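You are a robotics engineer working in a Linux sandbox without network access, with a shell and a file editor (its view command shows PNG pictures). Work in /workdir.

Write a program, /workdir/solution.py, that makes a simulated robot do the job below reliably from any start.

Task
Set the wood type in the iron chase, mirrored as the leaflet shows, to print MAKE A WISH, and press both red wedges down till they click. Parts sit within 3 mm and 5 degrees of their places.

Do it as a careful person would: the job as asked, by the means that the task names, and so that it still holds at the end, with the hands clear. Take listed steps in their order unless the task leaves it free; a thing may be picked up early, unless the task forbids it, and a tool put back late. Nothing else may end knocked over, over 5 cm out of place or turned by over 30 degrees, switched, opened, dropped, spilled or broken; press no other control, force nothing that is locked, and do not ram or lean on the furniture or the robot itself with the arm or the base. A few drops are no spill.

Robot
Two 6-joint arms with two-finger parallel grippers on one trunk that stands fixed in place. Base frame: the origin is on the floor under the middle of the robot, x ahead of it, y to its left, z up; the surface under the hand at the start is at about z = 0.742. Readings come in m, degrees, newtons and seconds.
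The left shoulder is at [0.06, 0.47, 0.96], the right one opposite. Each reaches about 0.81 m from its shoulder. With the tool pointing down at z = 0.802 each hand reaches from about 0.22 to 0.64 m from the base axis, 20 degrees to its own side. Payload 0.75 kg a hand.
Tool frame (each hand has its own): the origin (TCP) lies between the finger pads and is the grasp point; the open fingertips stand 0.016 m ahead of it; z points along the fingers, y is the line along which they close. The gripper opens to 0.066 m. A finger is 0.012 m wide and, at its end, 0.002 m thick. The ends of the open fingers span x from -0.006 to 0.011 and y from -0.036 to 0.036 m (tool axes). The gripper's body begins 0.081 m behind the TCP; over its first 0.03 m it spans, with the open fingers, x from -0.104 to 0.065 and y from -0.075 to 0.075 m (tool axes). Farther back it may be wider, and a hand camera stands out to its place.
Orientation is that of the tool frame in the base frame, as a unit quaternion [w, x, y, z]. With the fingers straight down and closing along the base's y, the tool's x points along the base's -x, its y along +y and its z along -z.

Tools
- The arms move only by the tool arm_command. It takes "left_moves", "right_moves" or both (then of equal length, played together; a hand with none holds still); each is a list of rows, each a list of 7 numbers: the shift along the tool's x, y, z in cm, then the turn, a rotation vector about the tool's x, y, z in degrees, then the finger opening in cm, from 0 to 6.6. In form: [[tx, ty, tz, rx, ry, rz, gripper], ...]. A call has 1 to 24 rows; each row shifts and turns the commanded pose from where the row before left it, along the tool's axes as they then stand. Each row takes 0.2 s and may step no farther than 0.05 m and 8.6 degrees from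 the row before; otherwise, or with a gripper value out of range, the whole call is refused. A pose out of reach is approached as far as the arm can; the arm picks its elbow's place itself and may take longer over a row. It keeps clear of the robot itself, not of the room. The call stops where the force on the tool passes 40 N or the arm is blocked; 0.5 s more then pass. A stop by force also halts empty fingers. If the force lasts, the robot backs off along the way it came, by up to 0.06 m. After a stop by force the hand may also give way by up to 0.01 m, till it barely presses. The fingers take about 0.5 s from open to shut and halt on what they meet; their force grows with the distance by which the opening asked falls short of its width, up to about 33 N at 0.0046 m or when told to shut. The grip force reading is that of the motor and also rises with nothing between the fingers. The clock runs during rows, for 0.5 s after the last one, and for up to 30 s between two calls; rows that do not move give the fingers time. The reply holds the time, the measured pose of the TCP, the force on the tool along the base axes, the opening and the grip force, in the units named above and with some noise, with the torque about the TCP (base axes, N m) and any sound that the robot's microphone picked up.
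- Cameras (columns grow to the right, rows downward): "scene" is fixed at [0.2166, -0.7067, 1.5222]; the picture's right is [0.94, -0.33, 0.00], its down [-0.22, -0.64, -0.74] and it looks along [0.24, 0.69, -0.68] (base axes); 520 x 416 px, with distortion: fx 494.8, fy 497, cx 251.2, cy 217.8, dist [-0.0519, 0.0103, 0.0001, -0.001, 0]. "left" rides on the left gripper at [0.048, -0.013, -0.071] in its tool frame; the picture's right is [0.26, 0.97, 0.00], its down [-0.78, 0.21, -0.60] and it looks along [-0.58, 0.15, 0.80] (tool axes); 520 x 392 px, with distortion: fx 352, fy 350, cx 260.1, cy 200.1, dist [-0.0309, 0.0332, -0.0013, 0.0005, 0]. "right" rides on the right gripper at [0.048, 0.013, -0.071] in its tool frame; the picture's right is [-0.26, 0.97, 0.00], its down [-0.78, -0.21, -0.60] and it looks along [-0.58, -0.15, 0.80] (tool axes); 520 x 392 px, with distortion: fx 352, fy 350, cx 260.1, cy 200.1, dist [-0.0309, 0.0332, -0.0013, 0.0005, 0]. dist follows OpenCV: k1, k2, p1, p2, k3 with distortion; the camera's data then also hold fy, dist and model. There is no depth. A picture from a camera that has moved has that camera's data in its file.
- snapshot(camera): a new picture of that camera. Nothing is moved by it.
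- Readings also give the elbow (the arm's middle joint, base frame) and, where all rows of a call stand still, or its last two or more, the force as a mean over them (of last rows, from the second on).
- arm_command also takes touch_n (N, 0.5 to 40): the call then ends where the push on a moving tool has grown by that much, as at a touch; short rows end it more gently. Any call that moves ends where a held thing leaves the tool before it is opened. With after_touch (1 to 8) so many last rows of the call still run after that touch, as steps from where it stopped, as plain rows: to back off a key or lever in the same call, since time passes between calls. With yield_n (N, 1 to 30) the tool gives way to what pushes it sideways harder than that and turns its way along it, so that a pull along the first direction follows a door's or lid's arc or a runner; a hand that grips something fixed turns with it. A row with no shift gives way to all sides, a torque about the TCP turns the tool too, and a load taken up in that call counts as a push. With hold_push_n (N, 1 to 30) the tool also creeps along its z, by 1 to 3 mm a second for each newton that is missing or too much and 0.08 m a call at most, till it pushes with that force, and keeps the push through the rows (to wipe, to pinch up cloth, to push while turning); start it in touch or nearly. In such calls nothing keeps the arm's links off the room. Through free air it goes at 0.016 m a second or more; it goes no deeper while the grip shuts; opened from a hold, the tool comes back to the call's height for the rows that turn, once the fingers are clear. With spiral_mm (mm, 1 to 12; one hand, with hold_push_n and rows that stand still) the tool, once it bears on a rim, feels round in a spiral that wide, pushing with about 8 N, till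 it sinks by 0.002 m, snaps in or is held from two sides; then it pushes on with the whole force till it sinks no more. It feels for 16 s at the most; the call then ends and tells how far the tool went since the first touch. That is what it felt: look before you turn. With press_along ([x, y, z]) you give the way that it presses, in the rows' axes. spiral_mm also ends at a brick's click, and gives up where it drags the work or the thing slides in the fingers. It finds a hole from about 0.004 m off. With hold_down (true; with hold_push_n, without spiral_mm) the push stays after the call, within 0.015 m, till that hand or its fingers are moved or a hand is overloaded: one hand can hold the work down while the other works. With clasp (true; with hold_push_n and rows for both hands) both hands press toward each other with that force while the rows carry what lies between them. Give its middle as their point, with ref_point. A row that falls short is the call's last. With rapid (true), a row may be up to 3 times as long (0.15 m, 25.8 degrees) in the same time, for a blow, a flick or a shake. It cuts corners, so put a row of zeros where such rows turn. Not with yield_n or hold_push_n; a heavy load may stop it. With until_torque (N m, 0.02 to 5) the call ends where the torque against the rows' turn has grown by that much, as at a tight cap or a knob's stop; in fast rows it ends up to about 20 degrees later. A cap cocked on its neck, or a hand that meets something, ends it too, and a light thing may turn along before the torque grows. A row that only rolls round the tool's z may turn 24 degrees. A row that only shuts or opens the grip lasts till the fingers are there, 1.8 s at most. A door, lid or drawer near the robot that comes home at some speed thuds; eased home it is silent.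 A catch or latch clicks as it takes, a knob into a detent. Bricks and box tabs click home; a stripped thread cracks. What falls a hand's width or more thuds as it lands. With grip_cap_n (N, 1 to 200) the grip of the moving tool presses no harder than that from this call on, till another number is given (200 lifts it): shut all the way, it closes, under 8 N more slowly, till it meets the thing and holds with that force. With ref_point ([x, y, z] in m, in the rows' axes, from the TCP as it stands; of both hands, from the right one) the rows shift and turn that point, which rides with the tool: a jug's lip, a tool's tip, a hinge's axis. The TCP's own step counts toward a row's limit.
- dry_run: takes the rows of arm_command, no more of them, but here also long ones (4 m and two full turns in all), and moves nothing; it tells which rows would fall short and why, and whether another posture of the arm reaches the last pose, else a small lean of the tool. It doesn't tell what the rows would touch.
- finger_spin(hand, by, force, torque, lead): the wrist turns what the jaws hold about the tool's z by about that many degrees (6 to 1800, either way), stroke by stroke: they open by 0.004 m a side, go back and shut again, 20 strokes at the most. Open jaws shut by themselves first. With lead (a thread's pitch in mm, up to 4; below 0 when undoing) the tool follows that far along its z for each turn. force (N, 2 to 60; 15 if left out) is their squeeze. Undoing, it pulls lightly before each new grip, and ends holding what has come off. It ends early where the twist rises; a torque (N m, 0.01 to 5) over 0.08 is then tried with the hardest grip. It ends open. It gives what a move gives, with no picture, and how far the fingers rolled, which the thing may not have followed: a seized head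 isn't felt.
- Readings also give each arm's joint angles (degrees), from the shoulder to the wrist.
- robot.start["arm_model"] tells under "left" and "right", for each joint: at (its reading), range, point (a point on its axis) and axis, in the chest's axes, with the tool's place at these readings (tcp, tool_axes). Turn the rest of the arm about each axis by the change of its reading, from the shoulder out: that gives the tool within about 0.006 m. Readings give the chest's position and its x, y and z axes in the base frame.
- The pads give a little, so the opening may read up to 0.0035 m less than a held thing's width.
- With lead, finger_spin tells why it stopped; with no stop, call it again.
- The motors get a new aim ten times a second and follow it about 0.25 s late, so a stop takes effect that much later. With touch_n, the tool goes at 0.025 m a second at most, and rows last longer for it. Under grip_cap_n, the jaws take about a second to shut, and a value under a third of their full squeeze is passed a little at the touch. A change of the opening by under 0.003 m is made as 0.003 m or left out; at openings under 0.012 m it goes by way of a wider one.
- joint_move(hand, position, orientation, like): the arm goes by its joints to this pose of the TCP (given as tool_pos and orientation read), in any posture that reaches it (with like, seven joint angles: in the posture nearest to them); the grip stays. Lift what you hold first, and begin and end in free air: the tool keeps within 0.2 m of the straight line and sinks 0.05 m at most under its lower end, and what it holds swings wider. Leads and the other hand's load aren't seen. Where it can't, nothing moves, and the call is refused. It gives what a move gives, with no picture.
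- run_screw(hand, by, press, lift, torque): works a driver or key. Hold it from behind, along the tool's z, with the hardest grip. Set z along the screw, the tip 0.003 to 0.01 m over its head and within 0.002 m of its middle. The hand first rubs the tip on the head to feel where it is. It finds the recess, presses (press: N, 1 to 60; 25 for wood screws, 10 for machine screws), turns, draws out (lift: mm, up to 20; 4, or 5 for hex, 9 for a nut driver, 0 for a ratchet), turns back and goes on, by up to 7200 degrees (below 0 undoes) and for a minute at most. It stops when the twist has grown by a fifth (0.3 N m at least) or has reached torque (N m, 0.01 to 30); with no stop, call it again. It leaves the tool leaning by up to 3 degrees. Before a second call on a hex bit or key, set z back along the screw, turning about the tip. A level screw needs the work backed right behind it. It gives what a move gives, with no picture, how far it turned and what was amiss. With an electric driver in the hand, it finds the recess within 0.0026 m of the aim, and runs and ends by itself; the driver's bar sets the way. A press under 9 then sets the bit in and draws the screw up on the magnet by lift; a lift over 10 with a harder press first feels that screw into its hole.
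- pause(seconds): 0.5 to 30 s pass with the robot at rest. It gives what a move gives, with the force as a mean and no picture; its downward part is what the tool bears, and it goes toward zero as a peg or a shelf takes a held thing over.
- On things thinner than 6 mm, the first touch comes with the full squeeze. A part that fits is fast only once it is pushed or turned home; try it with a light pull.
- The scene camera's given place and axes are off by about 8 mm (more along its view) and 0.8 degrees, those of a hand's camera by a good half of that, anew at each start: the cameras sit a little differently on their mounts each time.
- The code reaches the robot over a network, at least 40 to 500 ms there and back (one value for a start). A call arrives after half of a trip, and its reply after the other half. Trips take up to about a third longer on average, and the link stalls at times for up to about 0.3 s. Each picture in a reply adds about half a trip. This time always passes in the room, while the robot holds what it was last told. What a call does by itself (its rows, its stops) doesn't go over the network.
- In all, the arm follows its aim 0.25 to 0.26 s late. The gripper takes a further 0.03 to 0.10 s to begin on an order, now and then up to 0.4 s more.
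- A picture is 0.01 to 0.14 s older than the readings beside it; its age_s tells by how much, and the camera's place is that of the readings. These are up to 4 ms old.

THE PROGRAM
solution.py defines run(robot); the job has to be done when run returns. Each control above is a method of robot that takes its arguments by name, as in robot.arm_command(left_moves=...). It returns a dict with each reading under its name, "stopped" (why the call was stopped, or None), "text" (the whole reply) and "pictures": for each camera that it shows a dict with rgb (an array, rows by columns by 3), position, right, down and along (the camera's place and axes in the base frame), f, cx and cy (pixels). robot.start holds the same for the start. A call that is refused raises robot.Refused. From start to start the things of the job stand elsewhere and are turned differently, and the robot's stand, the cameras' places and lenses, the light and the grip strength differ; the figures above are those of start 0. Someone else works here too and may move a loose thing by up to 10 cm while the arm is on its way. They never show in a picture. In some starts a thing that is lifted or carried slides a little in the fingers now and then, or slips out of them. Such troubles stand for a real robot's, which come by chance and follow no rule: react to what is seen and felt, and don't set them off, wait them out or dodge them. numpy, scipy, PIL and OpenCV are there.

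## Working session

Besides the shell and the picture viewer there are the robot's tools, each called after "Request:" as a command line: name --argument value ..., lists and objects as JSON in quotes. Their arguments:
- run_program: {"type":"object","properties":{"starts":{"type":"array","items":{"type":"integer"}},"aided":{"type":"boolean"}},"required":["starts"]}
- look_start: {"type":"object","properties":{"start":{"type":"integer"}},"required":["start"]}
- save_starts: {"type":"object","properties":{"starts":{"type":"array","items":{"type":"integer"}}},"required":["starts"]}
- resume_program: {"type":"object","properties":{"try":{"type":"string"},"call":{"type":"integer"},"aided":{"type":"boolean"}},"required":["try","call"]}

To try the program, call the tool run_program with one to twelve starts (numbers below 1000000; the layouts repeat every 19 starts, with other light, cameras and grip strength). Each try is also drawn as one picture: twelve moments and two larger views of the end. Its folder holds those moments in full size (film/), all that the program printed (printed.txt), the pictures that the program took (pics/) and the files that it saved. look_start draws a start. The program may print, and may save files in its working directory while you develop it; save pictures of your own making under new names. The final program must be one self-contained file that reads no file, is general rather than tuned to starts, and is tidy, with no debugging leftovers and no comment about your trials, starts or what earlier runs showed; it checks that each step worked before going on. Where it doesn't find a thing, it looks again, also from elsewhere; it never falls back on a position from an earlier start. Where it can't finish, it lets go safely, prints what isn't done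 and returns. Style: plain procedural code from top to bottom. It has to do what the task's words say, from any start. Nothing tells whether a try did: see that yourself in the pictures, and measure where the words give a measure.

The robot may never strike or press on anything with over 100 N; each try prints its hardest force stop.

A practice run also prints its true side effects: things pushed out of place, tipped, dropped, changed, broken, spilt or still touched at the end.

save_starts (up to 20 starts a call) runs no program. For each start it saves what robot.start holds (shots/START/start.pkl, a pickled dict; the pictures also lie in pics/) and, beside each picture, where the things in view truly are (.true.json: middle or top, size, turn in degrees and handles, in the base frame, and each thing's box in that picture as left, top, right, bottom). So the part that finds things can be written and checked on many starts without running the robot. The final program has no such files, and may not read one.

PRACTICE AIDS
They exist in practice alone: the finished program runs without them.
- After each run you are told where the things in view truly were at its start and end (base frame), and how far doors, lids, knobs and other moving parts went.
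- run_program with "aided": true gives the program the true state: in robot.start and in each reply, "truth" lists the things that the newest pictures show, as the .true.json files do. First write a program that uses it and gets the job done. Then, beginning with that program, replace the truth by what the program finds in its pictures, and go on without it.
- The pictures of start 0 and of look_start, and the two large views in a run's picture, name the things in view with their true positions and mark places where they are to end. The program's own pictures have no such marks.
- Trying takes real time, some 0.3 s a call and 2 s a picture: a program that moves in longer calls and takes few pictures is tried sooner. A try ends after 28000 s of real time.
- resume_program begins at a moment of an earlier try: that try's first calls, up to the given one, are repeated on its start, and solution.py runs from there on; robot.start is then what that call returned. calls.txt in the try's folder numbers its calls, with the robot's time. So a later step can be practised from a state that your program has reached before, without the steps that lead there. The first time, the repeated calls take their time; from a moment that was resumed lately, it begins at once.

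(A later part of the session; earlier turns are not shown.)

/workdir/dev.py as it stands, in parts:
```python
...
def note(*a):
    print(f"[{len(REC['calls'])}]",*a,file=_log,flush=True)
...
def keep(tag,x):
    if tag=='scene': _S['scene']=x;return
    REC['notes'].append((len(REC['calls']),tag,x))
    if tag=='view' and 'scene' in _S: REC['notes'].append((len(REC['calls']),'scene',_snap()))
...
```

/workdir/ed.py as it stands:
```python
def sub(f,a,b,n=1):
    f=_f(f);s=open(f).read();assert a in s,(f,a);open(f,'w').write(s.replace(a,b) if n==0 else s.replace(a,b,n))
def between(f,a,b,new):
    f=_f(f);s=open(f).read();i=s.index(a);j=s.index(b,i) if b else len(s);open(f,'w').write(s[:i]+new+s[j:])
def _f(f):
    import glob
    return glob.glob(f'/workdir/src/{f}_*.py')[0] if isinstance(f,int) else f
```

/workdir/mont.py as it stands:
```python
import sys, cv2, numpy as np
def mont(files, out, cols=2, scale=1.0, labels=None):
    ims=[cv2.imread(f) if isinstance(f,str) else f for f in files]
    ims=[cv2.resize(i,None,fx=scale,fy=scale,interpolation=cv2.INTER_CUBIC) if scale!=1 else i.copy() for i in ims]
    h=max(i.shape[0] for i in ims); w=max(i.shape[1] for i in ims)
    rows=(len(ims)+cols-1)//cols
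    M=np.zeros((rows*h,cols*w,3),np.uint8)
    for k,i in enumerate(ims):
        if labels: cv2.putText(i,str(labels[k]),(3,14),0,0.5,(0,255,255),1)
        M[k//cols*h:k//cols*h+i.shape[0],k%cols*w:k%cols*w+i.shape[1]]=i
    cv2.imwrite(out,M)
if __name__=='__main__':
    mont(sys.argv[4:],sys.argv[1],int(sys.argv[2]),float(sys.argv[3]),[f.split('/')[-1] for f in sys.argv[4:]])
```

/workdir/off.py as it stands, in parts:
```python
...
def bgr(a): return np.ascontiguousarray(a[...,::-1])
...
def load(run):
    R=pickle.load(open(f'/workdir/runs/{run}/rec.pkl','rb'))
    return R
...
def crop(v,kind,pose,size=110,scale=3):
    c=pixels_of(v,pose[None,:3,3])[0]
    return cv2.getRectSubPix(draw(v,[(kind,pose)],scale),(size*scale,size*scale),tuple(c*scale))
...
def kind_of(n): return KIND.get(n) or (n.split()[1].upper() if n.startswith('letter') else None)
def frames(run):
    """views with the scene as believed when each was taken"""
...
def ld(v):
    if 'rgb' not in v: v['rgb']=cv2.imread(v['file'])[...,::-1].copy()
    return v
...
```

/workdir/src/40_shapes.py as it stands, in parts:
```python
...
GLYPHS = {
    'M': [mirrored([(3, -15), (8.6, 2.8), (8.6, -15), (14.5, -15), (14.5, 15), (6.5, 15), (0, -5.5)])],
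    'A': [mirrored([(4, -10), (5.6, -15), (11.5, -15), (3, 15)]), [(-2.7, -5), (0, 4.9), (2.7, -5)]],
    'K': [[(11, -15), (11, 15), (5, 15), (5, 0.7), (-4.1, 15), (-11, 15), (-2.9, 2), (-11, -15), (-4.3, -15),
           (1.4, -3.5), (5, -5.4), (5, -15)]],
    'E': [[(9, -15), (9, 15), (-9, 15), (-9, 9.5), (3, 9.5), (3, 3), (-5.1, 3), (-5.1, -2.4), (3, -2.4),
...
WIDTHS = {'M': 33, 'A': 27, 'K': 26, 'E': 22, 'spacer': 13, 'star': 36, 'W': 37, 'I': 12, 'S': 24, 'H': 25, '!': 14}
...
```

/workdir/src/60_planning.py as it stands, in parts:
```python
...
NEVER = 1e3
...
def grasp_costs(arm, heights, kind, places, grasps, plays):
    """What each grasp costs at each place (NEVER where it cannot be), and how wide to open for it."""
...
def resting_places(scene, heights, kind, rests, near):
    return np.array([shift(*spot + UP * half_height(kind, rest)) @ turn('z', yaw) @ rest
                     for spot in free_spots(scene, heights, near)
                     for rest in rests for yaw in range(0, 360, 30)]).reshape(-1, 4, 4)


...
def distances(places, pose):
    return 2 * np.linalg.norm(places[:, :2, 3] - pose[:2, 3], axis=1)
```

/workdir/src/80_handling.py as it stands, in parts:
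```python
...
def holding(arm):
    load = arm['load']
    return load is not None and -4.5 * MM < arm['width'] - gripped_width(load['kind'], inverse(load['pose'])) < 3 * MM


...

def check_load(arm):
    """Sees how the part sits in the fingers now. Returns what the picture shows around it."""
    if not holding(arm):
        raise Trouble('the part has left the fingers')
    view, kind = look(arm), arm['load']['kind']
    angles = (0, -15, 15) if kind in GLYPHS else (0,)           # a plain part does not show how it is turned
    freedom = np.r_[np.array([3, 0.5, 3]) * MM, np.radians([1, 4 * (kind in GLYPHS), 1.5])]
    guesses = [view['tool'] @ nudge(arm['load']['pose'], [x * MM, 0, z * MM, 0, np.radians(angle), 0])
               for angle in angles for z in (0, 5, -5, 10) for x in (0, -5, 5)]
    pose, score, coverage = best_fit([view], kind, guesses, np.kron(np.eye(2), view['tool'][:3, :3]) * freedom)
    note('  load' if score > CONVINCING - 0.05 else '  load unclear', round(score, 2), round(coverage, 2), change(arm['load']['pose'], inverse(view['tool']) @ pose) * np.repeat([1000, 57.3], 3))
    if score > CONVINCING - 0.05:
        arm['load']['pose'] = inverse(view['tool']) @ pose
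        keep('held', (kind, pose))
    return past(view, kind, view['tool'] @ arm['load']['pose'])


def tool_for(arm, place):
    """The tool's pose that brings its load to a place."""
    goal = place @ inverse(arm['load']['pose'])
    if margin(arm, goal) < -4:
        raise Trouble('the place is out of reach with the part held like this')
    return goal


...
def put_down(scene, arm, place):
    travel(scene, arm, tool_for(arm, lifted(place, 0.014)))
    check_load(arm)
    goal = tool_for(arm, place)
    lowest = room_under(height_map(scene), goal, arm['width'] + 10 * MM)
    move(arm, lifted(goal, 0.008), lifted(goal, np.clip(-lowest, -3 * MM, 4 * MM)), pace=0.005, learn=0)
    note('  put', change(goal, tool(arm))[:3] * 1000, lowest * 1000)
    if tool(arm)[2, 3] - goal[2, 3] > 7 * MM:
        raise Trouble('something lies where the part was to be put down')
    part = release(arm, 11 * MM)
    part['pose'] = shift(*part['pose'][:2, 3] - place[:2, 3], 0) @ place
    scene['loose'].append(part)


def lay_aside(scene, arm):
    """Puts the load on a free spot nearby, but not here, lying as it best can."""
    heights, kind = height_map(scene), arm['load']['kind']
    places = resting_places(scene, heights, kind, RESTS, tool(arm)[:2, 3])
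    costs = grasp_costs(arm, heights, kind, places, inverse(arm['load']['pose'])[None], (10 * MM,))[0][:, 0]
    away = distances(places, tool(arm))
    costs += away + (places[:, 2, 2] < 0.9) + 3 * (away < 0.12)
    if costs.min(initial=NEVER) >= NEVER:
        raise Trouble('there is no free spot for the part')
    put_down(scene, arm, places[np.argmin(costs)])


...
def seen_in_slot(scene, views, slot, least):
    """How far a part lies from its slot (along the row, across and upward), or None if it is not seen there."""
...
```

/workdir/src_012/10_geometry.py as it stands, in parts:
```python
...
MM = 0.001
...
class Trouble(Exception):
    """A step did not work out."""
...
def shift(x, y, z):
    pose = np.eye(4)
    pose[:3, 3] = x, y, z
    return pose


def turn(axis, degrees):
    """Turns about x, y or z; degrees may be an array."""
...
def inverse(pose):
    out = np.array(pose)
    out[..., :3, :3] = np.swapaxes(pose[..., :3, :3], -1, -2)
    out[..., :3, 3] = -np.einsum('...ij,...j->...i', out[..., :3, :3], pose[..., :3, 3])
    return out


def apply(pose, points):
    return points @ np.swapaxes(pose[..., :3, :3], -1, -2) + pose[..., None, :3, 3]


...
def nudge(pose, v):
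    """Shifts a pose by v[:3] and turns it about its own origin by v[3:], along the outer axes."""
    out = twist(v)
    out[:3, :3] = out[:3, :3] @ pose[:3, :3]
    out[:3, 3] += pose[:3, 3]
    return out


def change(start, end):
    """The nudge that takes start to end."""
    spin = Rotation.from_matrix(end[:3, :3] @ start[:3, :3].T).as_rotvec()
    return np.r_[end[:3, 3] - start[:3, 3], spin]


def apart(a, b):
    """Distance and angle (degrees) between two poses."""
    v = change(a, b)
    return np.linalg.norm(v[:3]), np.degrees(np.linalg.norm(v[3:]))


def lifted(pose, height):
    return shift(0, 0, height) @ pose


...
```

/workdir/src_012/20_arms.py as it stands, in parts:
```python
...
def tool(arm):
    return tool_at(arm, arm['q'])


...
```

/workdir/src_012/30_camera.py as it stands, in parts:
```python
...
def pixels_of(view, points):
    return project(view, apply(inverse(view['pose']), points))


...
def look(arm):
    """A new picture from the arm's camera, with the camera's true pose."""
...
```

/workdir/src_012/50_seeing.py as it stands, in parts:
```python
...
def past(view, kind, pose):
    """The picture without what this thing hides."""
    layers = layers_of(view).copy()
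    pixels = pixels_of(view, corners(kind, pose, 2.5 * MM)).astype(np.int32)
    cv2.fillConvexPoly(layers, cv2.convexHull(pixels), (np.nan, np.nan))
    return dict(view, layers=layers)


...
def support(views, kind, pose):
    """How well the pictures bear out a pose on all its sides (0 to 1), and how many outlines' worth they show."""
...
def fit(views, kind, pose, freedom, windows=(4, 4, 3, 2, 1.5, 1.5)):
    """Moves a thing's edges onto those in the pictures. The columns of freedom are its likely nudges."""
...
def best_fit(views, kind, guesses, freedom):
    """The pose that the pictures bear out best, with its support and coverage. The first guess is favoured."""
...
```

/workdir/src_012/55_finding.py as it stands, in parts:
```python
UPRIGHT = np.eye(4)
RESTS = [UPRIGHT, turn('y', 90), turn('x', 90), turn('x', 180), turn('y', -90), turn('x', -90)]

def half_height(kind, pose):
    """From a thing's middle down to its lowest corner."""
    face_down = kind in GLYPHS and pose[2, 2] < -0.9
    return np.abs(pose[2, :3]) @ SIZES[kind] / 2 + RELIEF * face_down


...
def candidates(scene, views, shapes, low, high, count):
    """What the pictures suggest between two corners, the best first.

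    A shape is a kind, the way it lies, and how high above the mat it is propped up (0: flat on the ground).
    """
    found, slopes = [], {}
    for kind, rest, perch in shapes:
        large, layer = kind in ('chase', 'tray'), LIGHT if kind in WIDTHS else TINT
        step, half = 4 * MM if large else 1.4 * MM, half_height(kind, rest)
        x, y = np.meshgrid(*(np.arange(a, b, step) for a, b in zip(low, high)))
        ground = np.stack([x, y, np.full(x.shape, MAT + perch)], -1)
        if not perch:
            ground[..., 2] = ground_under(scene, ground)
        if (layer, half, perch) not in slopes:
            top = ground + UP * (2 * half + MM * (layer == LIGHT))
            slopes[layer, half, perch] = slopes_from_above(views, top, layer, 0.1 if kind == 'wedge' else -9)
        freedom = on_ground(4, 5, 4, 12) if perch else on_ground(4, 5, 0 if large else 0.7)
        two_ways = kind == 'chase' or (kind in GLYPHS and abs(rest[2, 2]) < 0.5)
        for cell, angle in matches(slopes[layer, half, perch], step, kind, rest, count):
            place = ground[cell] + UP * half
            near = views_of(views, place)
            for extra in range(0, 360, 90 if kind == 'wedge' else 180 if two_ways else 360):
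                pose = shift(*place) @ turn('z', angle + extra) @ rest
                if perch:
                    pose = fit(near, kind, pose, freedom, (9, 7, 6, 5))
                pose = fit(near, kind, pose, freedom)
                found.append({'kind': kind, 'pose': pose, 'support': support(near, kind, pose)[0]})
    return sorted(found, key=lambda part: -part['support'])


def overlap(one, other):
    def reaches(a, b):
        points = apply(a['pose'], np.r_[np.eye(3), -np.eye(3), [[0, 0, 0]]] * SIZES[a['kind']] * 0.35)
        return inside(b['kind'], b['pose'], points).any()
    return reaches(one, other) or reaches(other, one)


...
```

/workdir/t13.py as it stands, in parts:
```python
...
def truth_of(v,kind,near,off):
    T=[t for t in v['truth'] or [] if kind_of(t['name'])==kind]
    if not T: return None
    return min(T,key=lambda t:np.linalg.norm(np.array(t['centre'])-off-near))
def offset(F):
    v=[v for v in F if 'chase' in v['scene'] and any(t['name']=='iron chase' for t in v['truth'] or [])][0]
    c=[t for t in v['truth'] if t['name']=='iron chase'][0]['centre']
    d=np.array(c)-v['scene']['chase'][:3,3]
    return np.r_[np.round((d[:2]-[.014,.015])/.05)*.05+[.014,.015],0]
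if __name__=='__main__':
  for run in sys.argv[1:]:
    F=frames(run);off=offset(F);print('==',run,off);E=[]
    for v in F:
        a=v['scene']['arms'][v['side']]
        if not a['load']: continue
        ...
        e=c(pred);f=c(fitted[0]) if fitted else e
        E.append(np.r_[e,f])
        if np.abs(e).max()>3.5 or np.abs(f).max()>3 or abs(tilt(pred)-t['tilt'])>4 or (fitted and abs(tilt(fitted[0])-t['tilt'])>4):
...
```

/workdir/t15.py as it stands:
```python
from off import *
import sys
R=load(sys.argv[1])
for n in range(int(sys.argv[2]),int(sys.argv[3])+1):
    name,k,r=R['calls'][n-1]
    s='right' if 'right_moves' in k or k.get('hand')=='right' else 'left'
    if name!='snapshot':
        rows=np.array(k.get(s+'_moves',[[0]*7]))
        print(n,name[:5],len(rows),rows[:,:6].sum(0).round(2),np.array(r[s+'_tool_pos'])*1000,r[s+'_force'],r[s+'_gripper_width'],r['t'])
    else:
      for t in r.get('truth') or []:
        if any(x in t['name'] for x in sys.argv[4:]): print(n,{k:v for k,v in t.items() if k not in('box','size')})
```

```bash
cd /workdir && cat > t19.py <<'E'
from off import *
F=[ld(v) for v in frames('013_start2') if v['n'] in (278,)]
v=F[0];a=v['scene']['arms']['left'];P=v['tool']@a['load']['pose']
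fitp=[x[1] for t,x in v['notes'] if t=='held'][0]
freedom = np.kron(np.eye(2), v['tool'][:3, :3])*np.r_[np.array([3, 0.5, 3]) * MM, np.radians([1, 4, 1.5])]
near=fit([v],'I',P,freedom,(3,2,1.5,1.5))
print(support([v],'I',P),support([v],'I',near),support([v],'I',fitp))
mont([crop(v,'I',p,190,2) for p in (P,near,fitp)],'v/a.png',3)
E
python t19.py
```

```text
(np.float64(0.057870111287540396), np.float64(0.7083333333333334)) (np.float64(0.1446085578274159), np.float64(0.8020833333333334)) (np.float64(0.5744534018101977), np.float64(0.6979166666666666))
```

View /workdir/v/a.png

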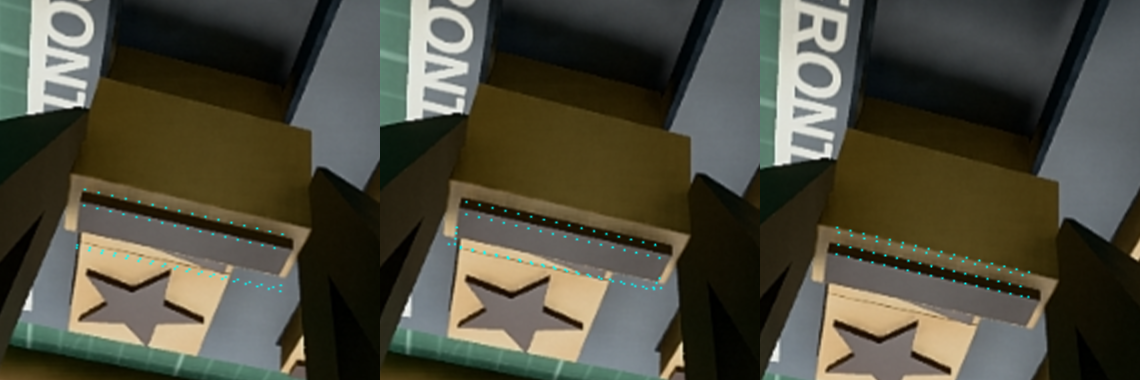

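```bash
cd /workdir && python - <<'E'
s=open('t13.py').read()
a=s.index('def offset');b=s.index("if __name__")
s=s[:a]+'''def offset(F):
    for name,key in (('iron chase','chase'),('type tray','tray')):
        for v in F:
            c=[t for t in v['truth'] or [] if t['name']==name]
            if key in v['scene'] and c:
                d=np.array(c[0]['centre'])-v['scene'][key][:3,3]
                return np.r_[np.round((d[:2]-[.014,.015])/.05)*.05+[.014,.015],0]
'''+s[b:]
s=s.replace("F=frames(run);off=offset(F);","F=frames(run)\n    if not F[-1]['truth'] and not F[-2]['truth']: continue\n    off=offset(F);")
open('t13.py','w').write(s)
E
python t13.py $(cd runs; ls -d 01[0-3]_start*) 2>&1 | grep -v "^median\|no truth" | awk '/^==/{h=$2;next}{print h,$0}' | sed 's/_start/s/; s/  */ /g' | cut -c1-130 | head -70
```

```text
010s0 148 K left pred [-0.5 0.5 -4.4] 0 fit [-0.3 0.5 -1.1] 1 true tilt 1
010s0 215 spacer left pred [-0.6 0.4 0.3] 0 fit [ 5.7 0.4 15.3] 18 true tilt 0
010s0 447 wedge right pred [-0.8 -0.3 -0.7] 0 fit [-1.4 0.1 1. ] 0 true tilt 90
010s0 480 wedge left pred [-1.6 0.5 -0.1] 0 fit [-2.3 1.4 3.5] 1 true tilt 1
010s0 485 wedge left pred [-3.2 0.7 2.7] 0 fit [-3.1 0.9 2.8] 1 true tilt 2
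010s0 531 wedge right pred [-0.1 0.3 0.1] 0 fit [-0.5 0.2 1.2] 7 true tilt 91
010s0 552 wedge left pred [-0.9 -0.4 1. ] 0 fit [-0.6 0.1 4.2] 7 true tilt 0
010s1 436 wedge right pred [-1.3 0.2 -0.1] 0 fit [-1.2 0.4 1.4] 0 true tilt 90
010s1 502 wedge right pred [-0.2 -0.1 -1.1] 0 fit [-1. 0.1 1. ] 0 true tilt 90
010s1 524 wedge left pred [0.2 0.4 0.5] 0 fit [-1.8 0.5 3.3] 2 true tilt 0
010s13 401 wedge right pred [-0.5 -0.5 -0.2] 0 fit [-0.7 -0.5 1.5] 2 true tilt 90
010s13 485 wedge right pred [ 0.4 -0. 0.2] 0 fit [-0.3 -0.1 1.3] 0 true tilt 90
010s13 506 wedge right pred [-0.8 0. -0.1] 0 fit [-2. -0.2 3. ] 1 true tilt 0
010s2 120 K right pred [ 0.5 -0.1 -4.1] 0 fit [ 0.2 0.1 -0.7] 0 true tilt 0
010s2 377 wedge left pred [-0.4 -0. -0.7] 0 fit [-1.3 0.4 2.3] 2 true tilt 90
010s2 442 wedge right pred [-0.4 0. 0.6] 0 fit [-1.2 -0. 2.8] 2 true tilt 90
010s2 463 wedge left pred [1.3 0.2 0.3] 0 fit [-0.5 0.2 4.2] 6 true tilt 0
010s3 200 spacer right pred [-0.1 0.3 0.5] 0 fit [-3.4 0.3 3.3] 6 true tilt 0
010s3 505 wedge right pred [-0.9 -0.1 -0.4] 0 fit [-1.3 0.1 1. ] 1 true tilt 90
010s4 280 I left pred [-2.2 0.9 0.5] 0 fit [-2.8 0.9 3.6] 1 true tilt 0
010s4 368 wedge right pred [-0.2 -0.2 -0.4] 0 fit [-0.2 -0.2 0.7] 3 true tilt 90
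010s4 414 wedge left pred [ 0.9 -0.8 1.3] 0 fit [ 0.9 -0.5 0. ] 1 true tilt 5
010s4 502 wedge right pred [ 0.1 -0. -0.5] 0 fit [-0.8 -0.3 1.7] 2 true tilt 90
010s4 522 wedge left pred [-1.3 0.2 -0.2] 0 fit [-0. 0.1 7.7] 11 true tilt 1
010s6 422 wedge right pred [-0.7 -0.6 0.2] 0 fit [-1.1 -0.6 1.2] 0 true tilt 90
010s6 487 wedge right pred [-0. 0.1 0.1] 0 fit [-0.4 0.1 1.3] 0 true tilt 89
010s8 323 ! left pred [0.9 0.5 0.4] 0 fit [ 1.4 0.5 -2.3] 5 true tilt 1
010s8 354 wedge right pred [0.4 0.3 0.1] 0 fit [-0.9 0.2 2.7] 1 true tilt 90
010s8 417 wedge right pred [-1. -0.1 -0.5] 0 fit [-1.4 -0. 1.2] 0 true tilt 90
010s8 Traceback (most recent call last):
010s8 File "/workdir/t13.py", line 17, in <module>
010s8 if not F[-1]['truth'] and not F[-2]['truth']: continue
010s8 ~^^^^
010s8 IndexError: list index out of range
```

```bash
cd /workdir && sed -i "s/if not F\[-1\]\['truth'\] and not F\[-2\]\['truth'\]: continue/if len(F)<3 or not any(v['truth'] for v in F): continue/; s/E.append(np.r_\[e,f\])/E.append(np.r_[e,f]);t=dict(t,tilt=min(t['tilt'],abs(90-t['tilt'])))/" t13.py && python t13.py $(cd runs; ls -d 01[1-3]_start*) 2>&1 | grep -v "^median\|no truth" | awk '/^==/{h=$2;next}{print h,$0}' | sed 's/_start/s/; s/  */ /g; s/left//; s/right/R/' | cut -c1-130 | head -70
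```

```text
012s24 475 wedge  pred [ 0.3 -0. 0.4] 0 fit [-3.3 -0.2 5.7] 0 true tilt 0
012s26 181 E  pred [-1.1 0.2 -6.3] 0 fit [-0.9 0.5 -2.2] 4 true tilt 0
012s26 334 W  pred [-0.7 -0.5 -3.6] 0 fit [-0.6 -0.2 0. ] 1 true tilt 1
012s29 320 I  pred [-0.6 -0.3 -0. ] 0 fit [ 2.1 -0.3 -3.1] 2 true tilt 0
012s30 399 !  pred [-0.1 -0.1 -0.6] 0 fit [-0.8 -0.2 -3.4] 11 true tilt 1
012s30 412 !  pred [-4.4 0.1 -2.3] 0 fit [-3. 0.2 -0.5] 17 true tilt 0
012s30 424 !  pred [-8.7 0.3 -2.7] 0 fit [-0.5 0.3 0.3] 2 true tilt 0
012s31 65 M R pred [ 0.9 0.6 -5.2] 0 fit [ 0.8 0.5 -1.9] 1 true tilt 1
012s31 353 !  pred [-0.3 0.2 -0.1] 0 fit [-2.4 0.2 -2.4] 18 true tilt 0
012s31 357 !  pred [-2.6 -0.4 -1.4] 0 fit [-2.1 -0.5 1.9] 14 true tilt 19
012s31 472 wedge R pred [-0.5 -0.3 -3.7] 0 fit [-1.4 -0.3 1.6] 1 true tilt 2
012s33 115 K R pred [ 0.5 -0.1 -3.9] 0 fit [-0. -0. -0.2] 1 true tilt 1
012s34 381 S  pred [-0.3 0.4 -3.7] 0 fit [-0.1 0.3 -0.7] 2 true tilt 2
012s35 470 wedge R pred [-0.1 0.1 0.1] 1 fit [-1. -0.1 3.3] 0 true tilt 0
012s35 491 wedge  pred [-0.6 0.1 -0. ] 0 fit [-1.3 0.4 3.4] 1 true tilt 1
012s36 65 M R pred [-1.8 0.1 -4.3] 0 fit [-0.6 0.1 0.2] 1 true tilt 0
012s36 285 I  pred [ 0.4 -0.2 -2.9] 0 fit [ 2.3 -0.2 -3.3] 2 true tilt 1
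012s36 297 I  pred [ 4.9 -0.2 -3. ] 0 fit [ 1.6 -0.2 -2.4] 2 true tilt 0
012s36 309 I  pred [ 4. 0.3 -3. ] 0 fit [ 1.4 0.3 -1.9] 2 true tilt 0
012s37 471 wedge R pred [ 0.4 -0.2 0.2] 0 fit [-2.1 -0.5 3.3] 1 true tilt 1
012s37 538 wedge R pred [-0.7 -0.4 -0.1] 0 fit [-2.4 -0.7 3.3] 0 true tilt 1
013s1 488 wedge  pred [-0.4 0.5 0.4] 0 fit [-3.2 0.8 5.1] 1 true tilt 1
013s2 278 I  pred [-1.1 -0.1 -3.1] 0 fit [5.5 0.1 0.3] 34 true tilt 1
013s30 355 I  pred [ 7.1 -0.2 -2.9] 0 fit [ 1.1 -0.2 -1.2] 0 true tilt 1
013s30 423 H  pred [ 8.2 -0.7 0.3] 1 fit [-0.3 -1. -0.3] 3 true tilt 5
013s30 428 H  pred [-2.3 0.7 10.6] 0 fit [-0.2 0.4 -0.3] 1 true tilt 1
013s33 231 A R pred [ 0.1 -0. -4.1] 0 fit [-0.5 0. -0. ] 1 true tilt 1
013s33 316 W  pred [ 0.8 0.2 -3.5] 0 fit [ 0.5 0.5 -1. ] 2 true tilt 1
013s33 393 H  pred [-7. -0. -5.2] 0 fit [-0.2 0.1 -0.1] 1 true tilt 0
013s33 593 wedge  pred [ 0. 0.4 -0.5] 0 fit [-2.4 0.7 3.3] 1 true tilt 1
013s33 660 wedge R pred [-2.1 0.6 0.5] 0 fit [-3.3 0.5 2.8] 1 true tilt 1
013s35 428 wedge R pred [-0.5 -0.2 -0.4] 0 fit [-2.3 -0.5 3. ] 1 true tilt 1
```

```bash
cd /workdir && cat > t20.py <<'E'
from t13 import *
D=[]
for run in sorted(os.path.basename(d) for d in glob.glob('runs/01[0-3]_start*')):
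    F=frames(run)
    if len(F)<3 or not any(v['truth'] for v in F): continue
    off=offset(F);prev=None
    for v in F:
        a=v['scene']['arms'][v['side']]
        first=prev is not None and not prev['scene']['arms'][prev['side']]['load'] and not any(t=='slot' for t,_ in prev['notes']);prev=v
        if not a['load'] or not first: continue
        k=a['load']['kind'];pred=v['tool']@a['load']['pose'];t=truth_of(v,k,pred[:3,3],off)
        if t is None or min(t['tilt'],abs(90-t['tilt']))>6: continue
        w={x:y for x,y in v.items() if x not in('scene','truth','notes')}
        D.append((run,w,k,a['load']['pose'],np.array(t['centre'])-off))
pickle.dump(D,open('v/inhand.pkl','wb'));print(len(D))
E
python t20.py
cat > t21.py <<'E'
from off import *
import sys
D=pickle.load(open('v/inhand.pkl','rb'))
def old(view,kind,held):
    angles = (0, -15, 15) if kind in GLYPHS else (0,)
    freedom = np.r_[np.array([3, 0.5, 3]) * MM, np.radians([1, 4 * (kind in GLYPHS), 1.5])]
    guesses = [view['tool'] @ nudge(held, [x * MM, 0, z * MM, 0, np.radians(angle), 0]) for angle in angles for z in (0, 5, -5, 10) for x in (0, -5, 5)]
    return best_fit([view], kind, guesses, np.kron(np.eye(2), view['tool'][:3, :3]) * freedom)
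def new(sx,sz,sr,zs):
  def f(view,kind,held):
    freedom = np.r_[np.array([sx, 0.5, sz]) * MM, np.radians([0.5, sr * (kind in GLYPHS), 1])]
    guesses = [view['tool'] @ shift(0,0,z*MM)@held for z in zs]
    return best_fit([view], kind, guesses, np.kron(np.eye(2), view['tool'][:3, :3]) * freedom)
  return f
def prior(view,kind,held): return view['tool']@held,1,1
for name in sys.argv[1:]:
    f=eval(name);R={}
    for run,v,k,held,c in D:
        v=ld(dict(v));P,s,_=f(v,k,held)
        if s<0.4: P=v['tool']@held
        e=(apply(P,np.array([[0,0,MM*(k in GLYPHS)]]))[0]-c)@v['tool'][:3,:3]*1000
        g='wedge' if k=='wedge' else 'spacer' if k=='spacer' else 'narrow' if k in 'I!' else 'wide'
        R.setdefault(g,[]).append([*e,apart(P,v['tool']@held)[1],s])
    print(name)
    for g,A in R.items():
        A=np.array(A);print(f'  {g:7}',len(A),'mean',A[:,:3].mean(0).round(1),'sd',A[:,:3].std(0).round(1),'max',np.abs(A[:,:4]).max(0).round(1),'>2.5:',(np.abs(A[:,[0,2]])>2.5).sum(0),'unclear',(A[:,4]<0.4).sum())
E
(python t21.py prior old "new(0.3,1,0.5,(0,3,6,9,-3))" > v/o1.txt &  python t21.py "new(0.15,1,0.3,(0,3,6,9,-3))" "new(0.6,1,0.5,(0,3,6,9,-3))" "new(0.15,0.3,0.3,(0,3,6,9,-3))" > v/o2.txt; wait); cat v/o1.txt v/o2.txt
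```

```text
640
prior
  wide    376 mean [-0.3 -0.  -0.2] sd [0.6 0.4 1.1] max [3.  1.8 6.3 0. ] >2.5: [ 1 24] unclear 0
  spacer  37 mean [-0.4 -0.  -0.1] sd [0.6 0.4 0.9] max [2.3 1.1 2.2 0. ] >2.5: [0 0] unclear 0
  narrow  92 mean [-0.3 -0.  -0.2] sd [0.7 0.4 0.9] max [2.7 0.9 3.3 0. ] >2.5: [1 6] unclear 0
  wedge   135 mean [-0.4  0.  -0.1] sd [0.7 0.3 0.9] max [2.1 1.  3.7 0. ] >2.5: [0 5] unclear 0
old
  wide    376 mean [-0.   0.1 -0.4] sd [0.5 0.4 0.5] max [1.5 1.6 2.2 4.1] >2.5: [0 0] unclear 16
  spacer  37 mean [ 0.2 -0.  -1. ] sd [0.6 0.4 0.9] max [1.7 1.2 4.2 0.6] >2.5: [0 2] unclear 9
  narrow  92 mean [ 0.1  0.  -0.6] sd [1.  0.4 1.1] max [ 5.5  0.9  3.6 33.5] >2.5: [3 8] unclear 20
  wedge   135 mean [-1.   0.1  1.4] sd [0.8 0.4 1. ] max [3.3 1.5 5.1 1.2] >2.5: [ 4 27] unclear 1
new(0.3,1,0.5,(0,3,6,9,-3))
  wide    376 mean [-0.1  0.1 -0.3] sd [0.5 0.4 0.5] max [1.9 1.6 2.7 1.4] >2.5: [0 1] unclear 18
  spacer  37 mean [-0.3 -0.  -0.1] sd [0.4 0.4 0.9] max [1.8 1.3 2.9 0.4] >2.5: [0 1] unclear 15
  narrow  92 mean [-0.2  0.   0. ] sd [0.6 0.4 0.7] max [2.7 0.9 3.  0.8] >2.5: [1 1] unclear 24
  wedge   135 mean [-0.7  0.1  0.9] sd [0.7 0.4 0.9] max [3.  0.9 2.8 0.8] >2.5: [2 5] unclear 9
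new(0.15,1,0.3,(0,3,6,9,-3))
  wide    376 mean [-0.2  0.2 -0.2] sd [0.5 0.4 0.7] max [3.  1.7 6.3 0.9] >2.5: [1 3] unclear 21
  spacer  37 mean [-0.4 -0.  -0. ] sd [0.5 0.4 1. ] max [2.2 1.2 3.6 0.4] >2.5: [0 1] unclear 15
  narrow  92 mean [-0.3  0.   0.2] sd [0.7 0.4 0.8] max [2.7 0.9 3.  0.8] >2.5: [1 2] unclear 24
  wedge   135 mean [-0.5  0.1  0.4] sd [0.6 0.4 0.9] max [2.4 1.4 2.9 1. ] >2.5: [0 4] unclear 24
new(0.6,1,0.5,(0,3,6,9,-3))
  wide    376 mean [-0.1  0.1 -0.4] sd [0.4 0.4 0.5] max [1.3 1.6 2.8 1.3] >2.5: [0 1] unclear 17
  spacer  37 mean [-0.2 -0.  -0.3] sd [0.4 0.4 0.7] max [1.1 1.4 2.2 0.5] >2.5: [0 0] unclear 11
  narrow  92 mean [-0.1  0.  -0.1] sd [0.6 0.4 0.7] max [2.7 0.9 3.  0.8] >2.5: [1 1] unclear 24
  wedge   135 mean [-0.9  0.1  1.1] sd [0.7 0.4 0.9] max [3.2 1.1 4.9 0.7] >2.5: [3 8] unclear 2
new(0.15,0.3,0.3,(0,3,6,9,-3))
  wide    376 mean [-0.2  0.2 -0.2] sd [0.5 0.4 0.7] max [3.  1.7 6.3 1. ] >2.5: [1 4] unclear 23
  spacer  37 mean [-0.4 -0.  -0.1] sd [0.5 0.4 0.8] max [2.3 1.  2.2 0.4] >2.5: [0 0] unclear 17
  narrow  92 mean [-0.2  0.  -0. ] sd [0.6 0.4 0.7] max [2.7 0.9 3.  0.9] >2.5: [1 1] unclear 25
  wedge   135 mean [-0.5  0.1  0.4] sd [0.7 0.4 1.2] max [2.8 1.7 3.8 1. ] >2.5: [ 2 10] unclear 18
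```

```bash
cd /workdir && python t15.py 013_start30 423 429 "letter h" "letter w" | cut -c1-170; python - <<'E'
from off import *
R=load('013_start30');n,k,r=R['calls'][428];print(np.array(k['left_moves']).round(2));print(r['text'][:900])
F=frames('013_start30')
v=F[-1];a=v['scene']['arms']['left'];print(v['tool'].round(2),a['load']['pose'].round(3))
V=[ld(v) for v in F if 359<=v['n']<=366];print([v['n'] for v in V])
sc=V[-1]['scene']
for slot in range(9): seen_in_slot(sc,V[:3],slot,0.2)
E
```

```text
423 {'name': 'letter w block', 'centre': [0.343, 0.298, 0.755], 'yaw': 149.0, 'tilt': 5, 'foot_top_z': [0.742, 0.768]}
423 {'name': 'letter h block', 'centre': [0.374, 0.288, 0.776], 'yaw': 30.0, 'tilt': 5, 'foot_top_z': [0.762, 0.789]}
424 arm_c 9 [ 0.53  0.23  1.73  1.97 -3.01 -0.71] [372.2 286.  782.6] [-0.6, 6.1, 33.9] 0.0333 714.4
425 arm_c 3 [ 0.57 -1.06 -5.25  2.62 -1.54 -0.91] [370.7 286.4 807.7] [0.1, 0.4, -7.6] 0.033 715.6
426 arm_c 14 [  6.14  -1.25   2.34 -28.67   6.54  87.55] [302.8 282.8 808.1] [6.5, -5.1, -5.4] 0.033 719.0
427 arm_c 4 [-0.83  0.14  3.01  0.62  0.6  -0.61] [302.1 282.7 783.9] [1.2, -1.0, 4.7] 0.033 720.4
428 {'name': 'letter w block', 'centre': [0.342, 0.296, 0.754], 'yaw': 151.0, 'tilt': 0, 'foot_top_z': [0.742, 0.765]}
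428 {'name': 'letter h block', 'centre': [0.304, 0.283, 0.779], 'yaw': -59.0, 'tilt': 1, 'foot_top_z': [0.767, 0.791]}
429 arm_c 8 [-0.88  0.2   2.22 -0.69  0.34  0.56] [301.4 283.9 769.4] [4.8, -4.5, -6.9] 0.033 722.6
[[-0.18  0.08  0.03 -0.48 -0.24  0.27  0.  ]
 [-0.08  0.02  0.42 -0.03  0.2  -0.08  0.  ]
 [-0.11 -0.04  0.41 -0.07  0.21  0.22  0.  ]
 [-0.09  0.02  0.42 -0.03  0.2   0.1   0.  ]
 [-0.1   0.02  0.41 -0.02  0.14  0.07  0.  ]
 [-0.26  0.07  0.32 -0.07 -0.18 -0.02  0.  ]
 [-0.07  0.01  0.2  -0.    0.   -0.    0.  ]
 [ 0.    0.    0.    0.    0.    0.    0.  ]]
t: 722.6
left_tool_pos: [0.3014, 0.2839, 0.7694]
left_orientation: [-0.16, 0.492, 0.854, 0.063]
left_force: [4.8, -4.5, -6.9]
left_ft_torque: [-0.19, -0.23, -0.09]
left_gripper_width: 0.033
left_gripper_force: 32.3
left_joint angles: [40.2, 27.7, 0.0, 115.7, -4.6, 56.2, -16.5]
left_elbow: [0.2072, 0.3461, 1.198]
right_tool_pos: [0.2981, -0.3998, 0.9508]
right_orientation: [0.0, 0.001, 1.0, 0.003]
right_force: [-0.1, -0.5, 0.0]
right_ft_torque: [0.01, 0.02, 0.0]
right_gripper_width: 0.0369
right_gripper_force: 0.1
right_joint angles: [16.2, -16.8, 0.0, 129.0, 0.3, 67.7, 16.2]
right_elbow: [0.0321, -0.478, 1.2639]
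left joints allow a turn about the tool's z of: [160.0, -190.0]
chest position: [0.0, -0.0001, 0.9602]
chest axes: [[1.0, 0.0, 0.0], [0.0, 1.0, 0.0], [0.0, 0.0, 1.0]]
stops so far: 1, the hardest at 60 N
stopped in row 8 (left hand): the force on the tool passed its limit at 60 N
[[-0.48  0.85 -0.21  0.29]
 [ 0.81  0.52  0.27  0.27]
 [ 0.34 -0.03 -0.94  0.78]
 [ 0.    0.    0.    1.  ]] [[ 0.94  0.01  0.34 -0.01]
 [ 0.03 -1.   -0.03 -0.  ]
 [ 0.34  0.04 -0.94  0.02]
 [ 0.    0.    0.    1.  ]]
[361, 363, 365]
  in slot M 0.46 [ 0.49 -0.02  0.11  0.3  -0.98  0.04]
  in slot A 0.64 [0.37 0.08 0.2  0.37 0.   0.06]
  in slot K 0.57 [ 0.28 -0.12  0.13  0.33  0.31  0.14]
  in slot E 0.52 [ 0.63 -0.13  0.12  0.41 -0.84 -0.3 ]
  in slot spacer 0.5 [ 0.61 -0.25 -0.04  0.34  0.43 -0.15]
  in slot A 0.72 [-1.36 -0.29  0.49  0.39  0.43  0.29]
  in slot star 0.81 [ 0.55  0.06  0.29  0.11 -1.1   0.05]
  in slot W 0.2 [ 4.21 -0.75 -1.86 -0.03 -1.1   1.78]
  in slot I 0.12 [-0.12 -0.48 -0.5   0.05 -0.21  0.11]
```

```bash
cd /workdir && python - <<'E'
import glob,re,collections,numpy as np
ins=collections.defaultdict(list);one=collections.defaultdict(list)
for f in glob.glob('runs/01[1-3]_start*/log.txt'):
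    L=[l for l in open(f) if 'in slot' in l];c=collections.Counter(l.split(']')[0] for l in L)
    for l in L:
        w=l.split();(ins if c[l.split(']')[0]]>1 else one)[w[3]].append(float(w[4]))
for k in ins: print(k,'inspect',np.sort(ins[k])[:4],np.median(ins[k]),'  after release',np.sort(one[k])[:4],np.median(one[k]))
E
```

```text
M inspect [0.4  0.41 0.41 0.41] 0.435   after release [0.68 0.71 0.71 0.73] 0.76
A inspect [0.56 0.57 0.58 0.58] 0.61   after release [0.71 0.73 0.73 0.74] 0.78
K inspect [0.53 0.55 0.55 0.55] 0.57   after release [0.64 0.66 0.69 0.69] 0.73
E inspect [0.48 0.49 0.5  0.5 ] 0.51   after release [0.64 0.65 0.66 0.7 ] 0.76
spacer inspect [0.25 0.27 0.28 0.3 ] 0.36   after release [0.72 0.78 0.78 0.79] 0.825
star inspect [0.54 0.54 0.55 0.58] 0.62   after release [0.73 0.74 0.74 0.76] 0.825
W inspect [0.55 0.56 0.57 0.57] 0.58   after release [0.65 0.65 0.66 0.68] 0.72
I inspect [0.46 0.46 0.46 0.47] 0.48   after release [0.34 0.71 0.71 0.77] 0.84
S inspect [0.52 0.53 0.53 0.55] 0.57   after release [0.68 0.7  0.73 0.73] 0.77
H inspect [0.57 0.57 0.57 0.57] 0.59   after release [0.69 0.7  0.73 0.74] 0.76
! inspect [0.64 0.64 0.65 0.65] 0.705   after release [0.62 0.74 0.74 0.76] 0.79
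wedge inspect [0.73 0.77 0.8  0.8 ] 0.82   after release [0.65 0.7  0.7  0.72] 0.77
```

```bash
cd /workdir && python - <<'E'
from off import *
F=[ld(v) for v in frames('013_start2') if 300<=v['n']<=310]
print([t for v in F[:1] for t in v['truth'] if 'letter i' in t['name']])
c=np.array([[0.436-.014,0.285-.015,0.759]])
mont([cv2.getRectSubPix(cv2.resize(bgr(v['rgb']),None,fx=2,fy=2,interpolation=cv2.INTER_CUBIC),(300,300),tuple(2*pixels_of(v,c)[0])) for v in F],'v/a.png',4)
E
```

```text
[{'name': 'letter i block', 'centre': [0.436, 0.285, 0.759], 'size': [0.012, 0.034, 0.023], 'yaw': 1.0, 'tilt': 90, 'foot_top_z': [0.746, 0.772]}]
```

View /workdir/v/a.png

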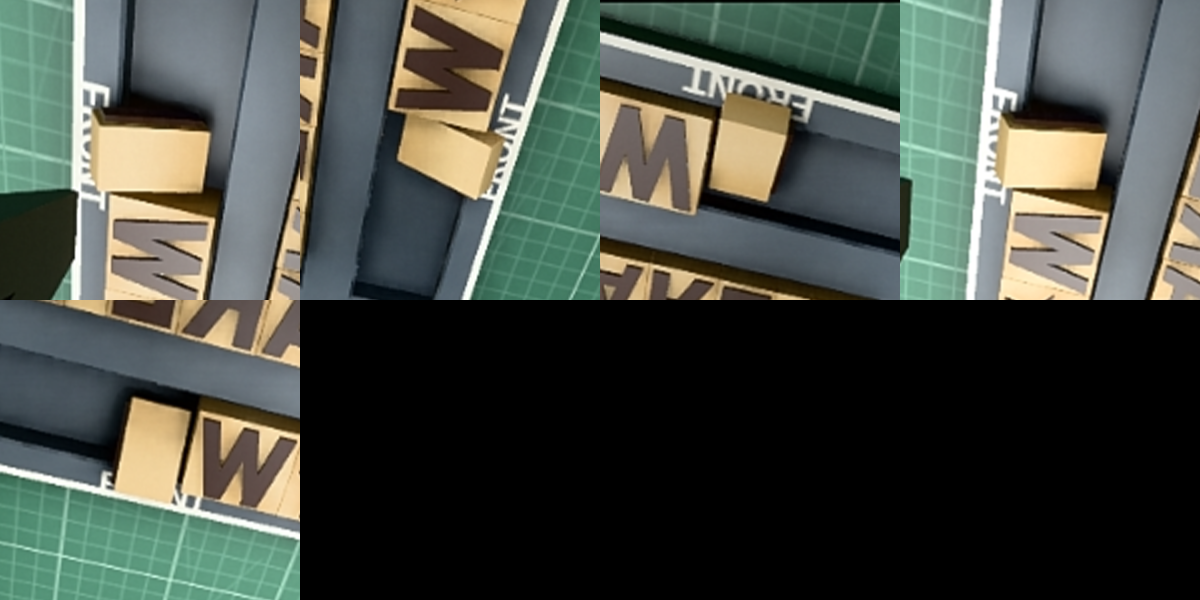

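```bash
cd /workdir && cat > e3.py <<'E'
from ed import *
between(80,"def check_load(","def tool_for(",'''def check_load(arm):
    """Sees how far the part has slid in the fingers. Returns what the picture shows around it."""
    if not holding(arm):
        raise Trouble('the part has left the fingers')
    view, kind = look(arm), arm['load']['kind']
    freedom = np.r_[np.array([0.5 if kind in WIDTHS else 0.15, 0.5, 1]) * MM, np.radians([0.5, 0.5 * (kind in GLYPHS), 1])]
    for sideways, least in (([0], 0.4), ([-4, 4, -8, 8], 0.6)):
        guesses = [view['tool'] @ shift(x * MM, 0, z * MM) @ arm['load']['pose']
                   for x in sideways for z in (0, 3, 6, 9, -3, -7)]
        pose, score, _ = best_fit([view], kind, guesses, np.kron(np.eye(2), view['tool'][:3, :3]) * freedom)
        note('  load' if score > least else '  load unclear', round(score, 2), 0, change(arm['load']['pose'], inverse(view['tool']) @ pose) * np.repeat([1000, 57.3], 3))
        if score > least:
            arm['load']['pose'] = inverse(view['tool']) @ pose
            keep('held', (kind, pose))
            break
    return past(view, kind, view['tool'] @ arm['load']['pose'])


''')
sub(80,'''    places = resting_places(scene, heights, kind, RESTS, tool(arm)[:2, 3])
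    costs = grasp_costs(arm, heights, kind, places, inverse(arm['load']['pose'])[None], (10 * MM,))[0][:, 0]
    away = distances(places, tool(arm))
    costs += away + (places[:, 2, 2] < 0.9) + 3 * (away < 0.12)
    if costs.min(initial=NEVER) >= NEVER:
        raise Trouble('there is no free spot for the part')
    put_down(scene, arm, places[np.argmin(costs)])
''','''    for higher in (0, 5 * MM, 10 * MM):
        places = lifted(resting_places(scene, heights, kind, RESTS, tool(arm)[:2, 3]), higher)
        costs = grasp_costs(arm, heights, kind, places, inverse(arm['load']['pose'])[None], (10 * MM,))[0][:, 0]
        away = distances(places, tool(arm))
        costs += away + (places[:, 2, 2] < 0.9) + 3 * (away < 0.12)
        if costs.min(initial=NEVER) < NEVER:
            return put_down(scene, arm, places[np.argmin(costs)])
    raise Trouble('there is no free spot for the part')
''')
sub(80,"np.clip(-lowest, -3 * MM, 4 * MM)","np.clip(1.5 * MM - lowest, -2.5 * MM, 5 * MM)")
sub(80,"if tool(arm)[2, 3] - goal[2, 3] > 7 * MM:","if tool(arm)[2, 3] - goal[2, 3] > 8 * MM:")
sub(55,'''            for extra in range(0, 360, 90 if kind == 'wedge' else 180 if two_ways else 360):
                pose = shift(*place) @ turn('z', angle + extra) @ rest
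                if perch:
                    pose = fit(near, kind, pose, freedom, (9, 7, 6, 5))
                pose = fit(near, kind, pose, freedom)
                found.append({'kind': kind, 'pose': pose, 'support': support(near, kind, pose)[0]})
''','''            for extra in range(0, 360, 90 if kind == 'wedge' else 180 if two_ways else 360):
                for tilt in TILTS if perch else TILTS[:1]:
                    pose = shift(*place) @ turn('z', angle + extra) @ tilt @ rest
                    if perch:
                        pose = fit(near, kind, pose, freedom, (10, 7, 5))
                    pose = fit(near, kind, pose, freedom)
                    found.append({'kind': kind, 'pose': pose, 'support': support(near, kind, pose)[0]})
''')
sub(55,'''

def half_height(''','''TILTS = [UPRIGHT] + [turn(axis, degrees) for axis in 'xy' for degrees in (-22, 22)]


def half_height(''')
E
python e3.py && cat > t22.py <<'E'
# offline replay of the search after a drop: python t22.py RUN n0 n1 kind
from t13 import *
import copy
run,n0,n1,kind=sys.argv[1],int(sys.argv[2]),int(sys.argv[3]),sys.argv[4]
A=frames(run);off=offset(A);F=[ld(v) for v in A if n0<=v['n']<=n1];sc=copy.deepcopy(F[-1]['scene'])
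T=[t for v in F for t in v['truth'] if kind_of(t['name'])==kind];c0=sc['arms']['left']['q']
t=min(T,key=lambda t:np.linalg.norm(np.array(t['centre'])-off-np.mean([v['tool'][:3,3] for v in F],0)));c=np.array(t['centre'])-off;print(c,t['yaw'],t['tilt'],t['foot_top_z'])
for perches in ((0,),(0.008,0.016,0.025)):
    t0=time.time()
    C=candidates(sc,F,[(kind,r,p) for r in RESTS for p in perches],c[:2]-0.14,c[:2]+0.14,4)
    print(perches,round(time.time()-t0),'s')
    C=[x for x in C if not any(overlap(x,o) for o in sc['set'])]
    for x in C[:3]+[x for x in C[3:] if np.linalg.norm(x['pose'][:3,3]-c)<0.008][:3]: print('  ',round(x['support'],2),((x['pose'][:3,3]-c)*1000).round(1),x['pose'][2,:3].round(2))
best=[x for x in C if np.linalg.norm(x['pose'][:3,3]-c)<0.008][:1] or C[:1]
mont([crop(v,kind,best[0]['pose'],100,3) for v in F],'v/a.png',4)
E
python t22.py 013_start2 303 310 I
```

```text
[0.42 0.27 0.76] 1.0 90 [0.746, 0.772]
(0,) 1 s
   0.34 [ 1.3 -0.9 -7. ] [-1.  0.  0.]
   0.34 [ 1.3 -0.9 -7. ] [1. 0. 0.]
   0.28 [ 1.2 -1.1 -7.2] [-1.  0.  0.]
   0.28 [ 1.2 -1.1 -7.2] [1. 0. 0.]
(0.008, 0.016, 0.025) 11 s
   0.53 [ 0.1 -0.6  0.4] [-0.9   0.43  0.01]
   0.53 [ 0.1 -0.6  0.4] [ 0.9  -0.43  0.01]
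   0.53 [ 0.2 -0.6  0.3] [-0.9   0.43  0.01]
   0.53 [ 0.2 -0.6  0.3] [ 0.9  -0.43  0.01]
   0.52 [ 0.1 -0.6  0.3] [-0.9   0.43  0.01]
   0.52 [ 0.1 -0.6  0.3] [ 0.9  -0.43  0.01]
```

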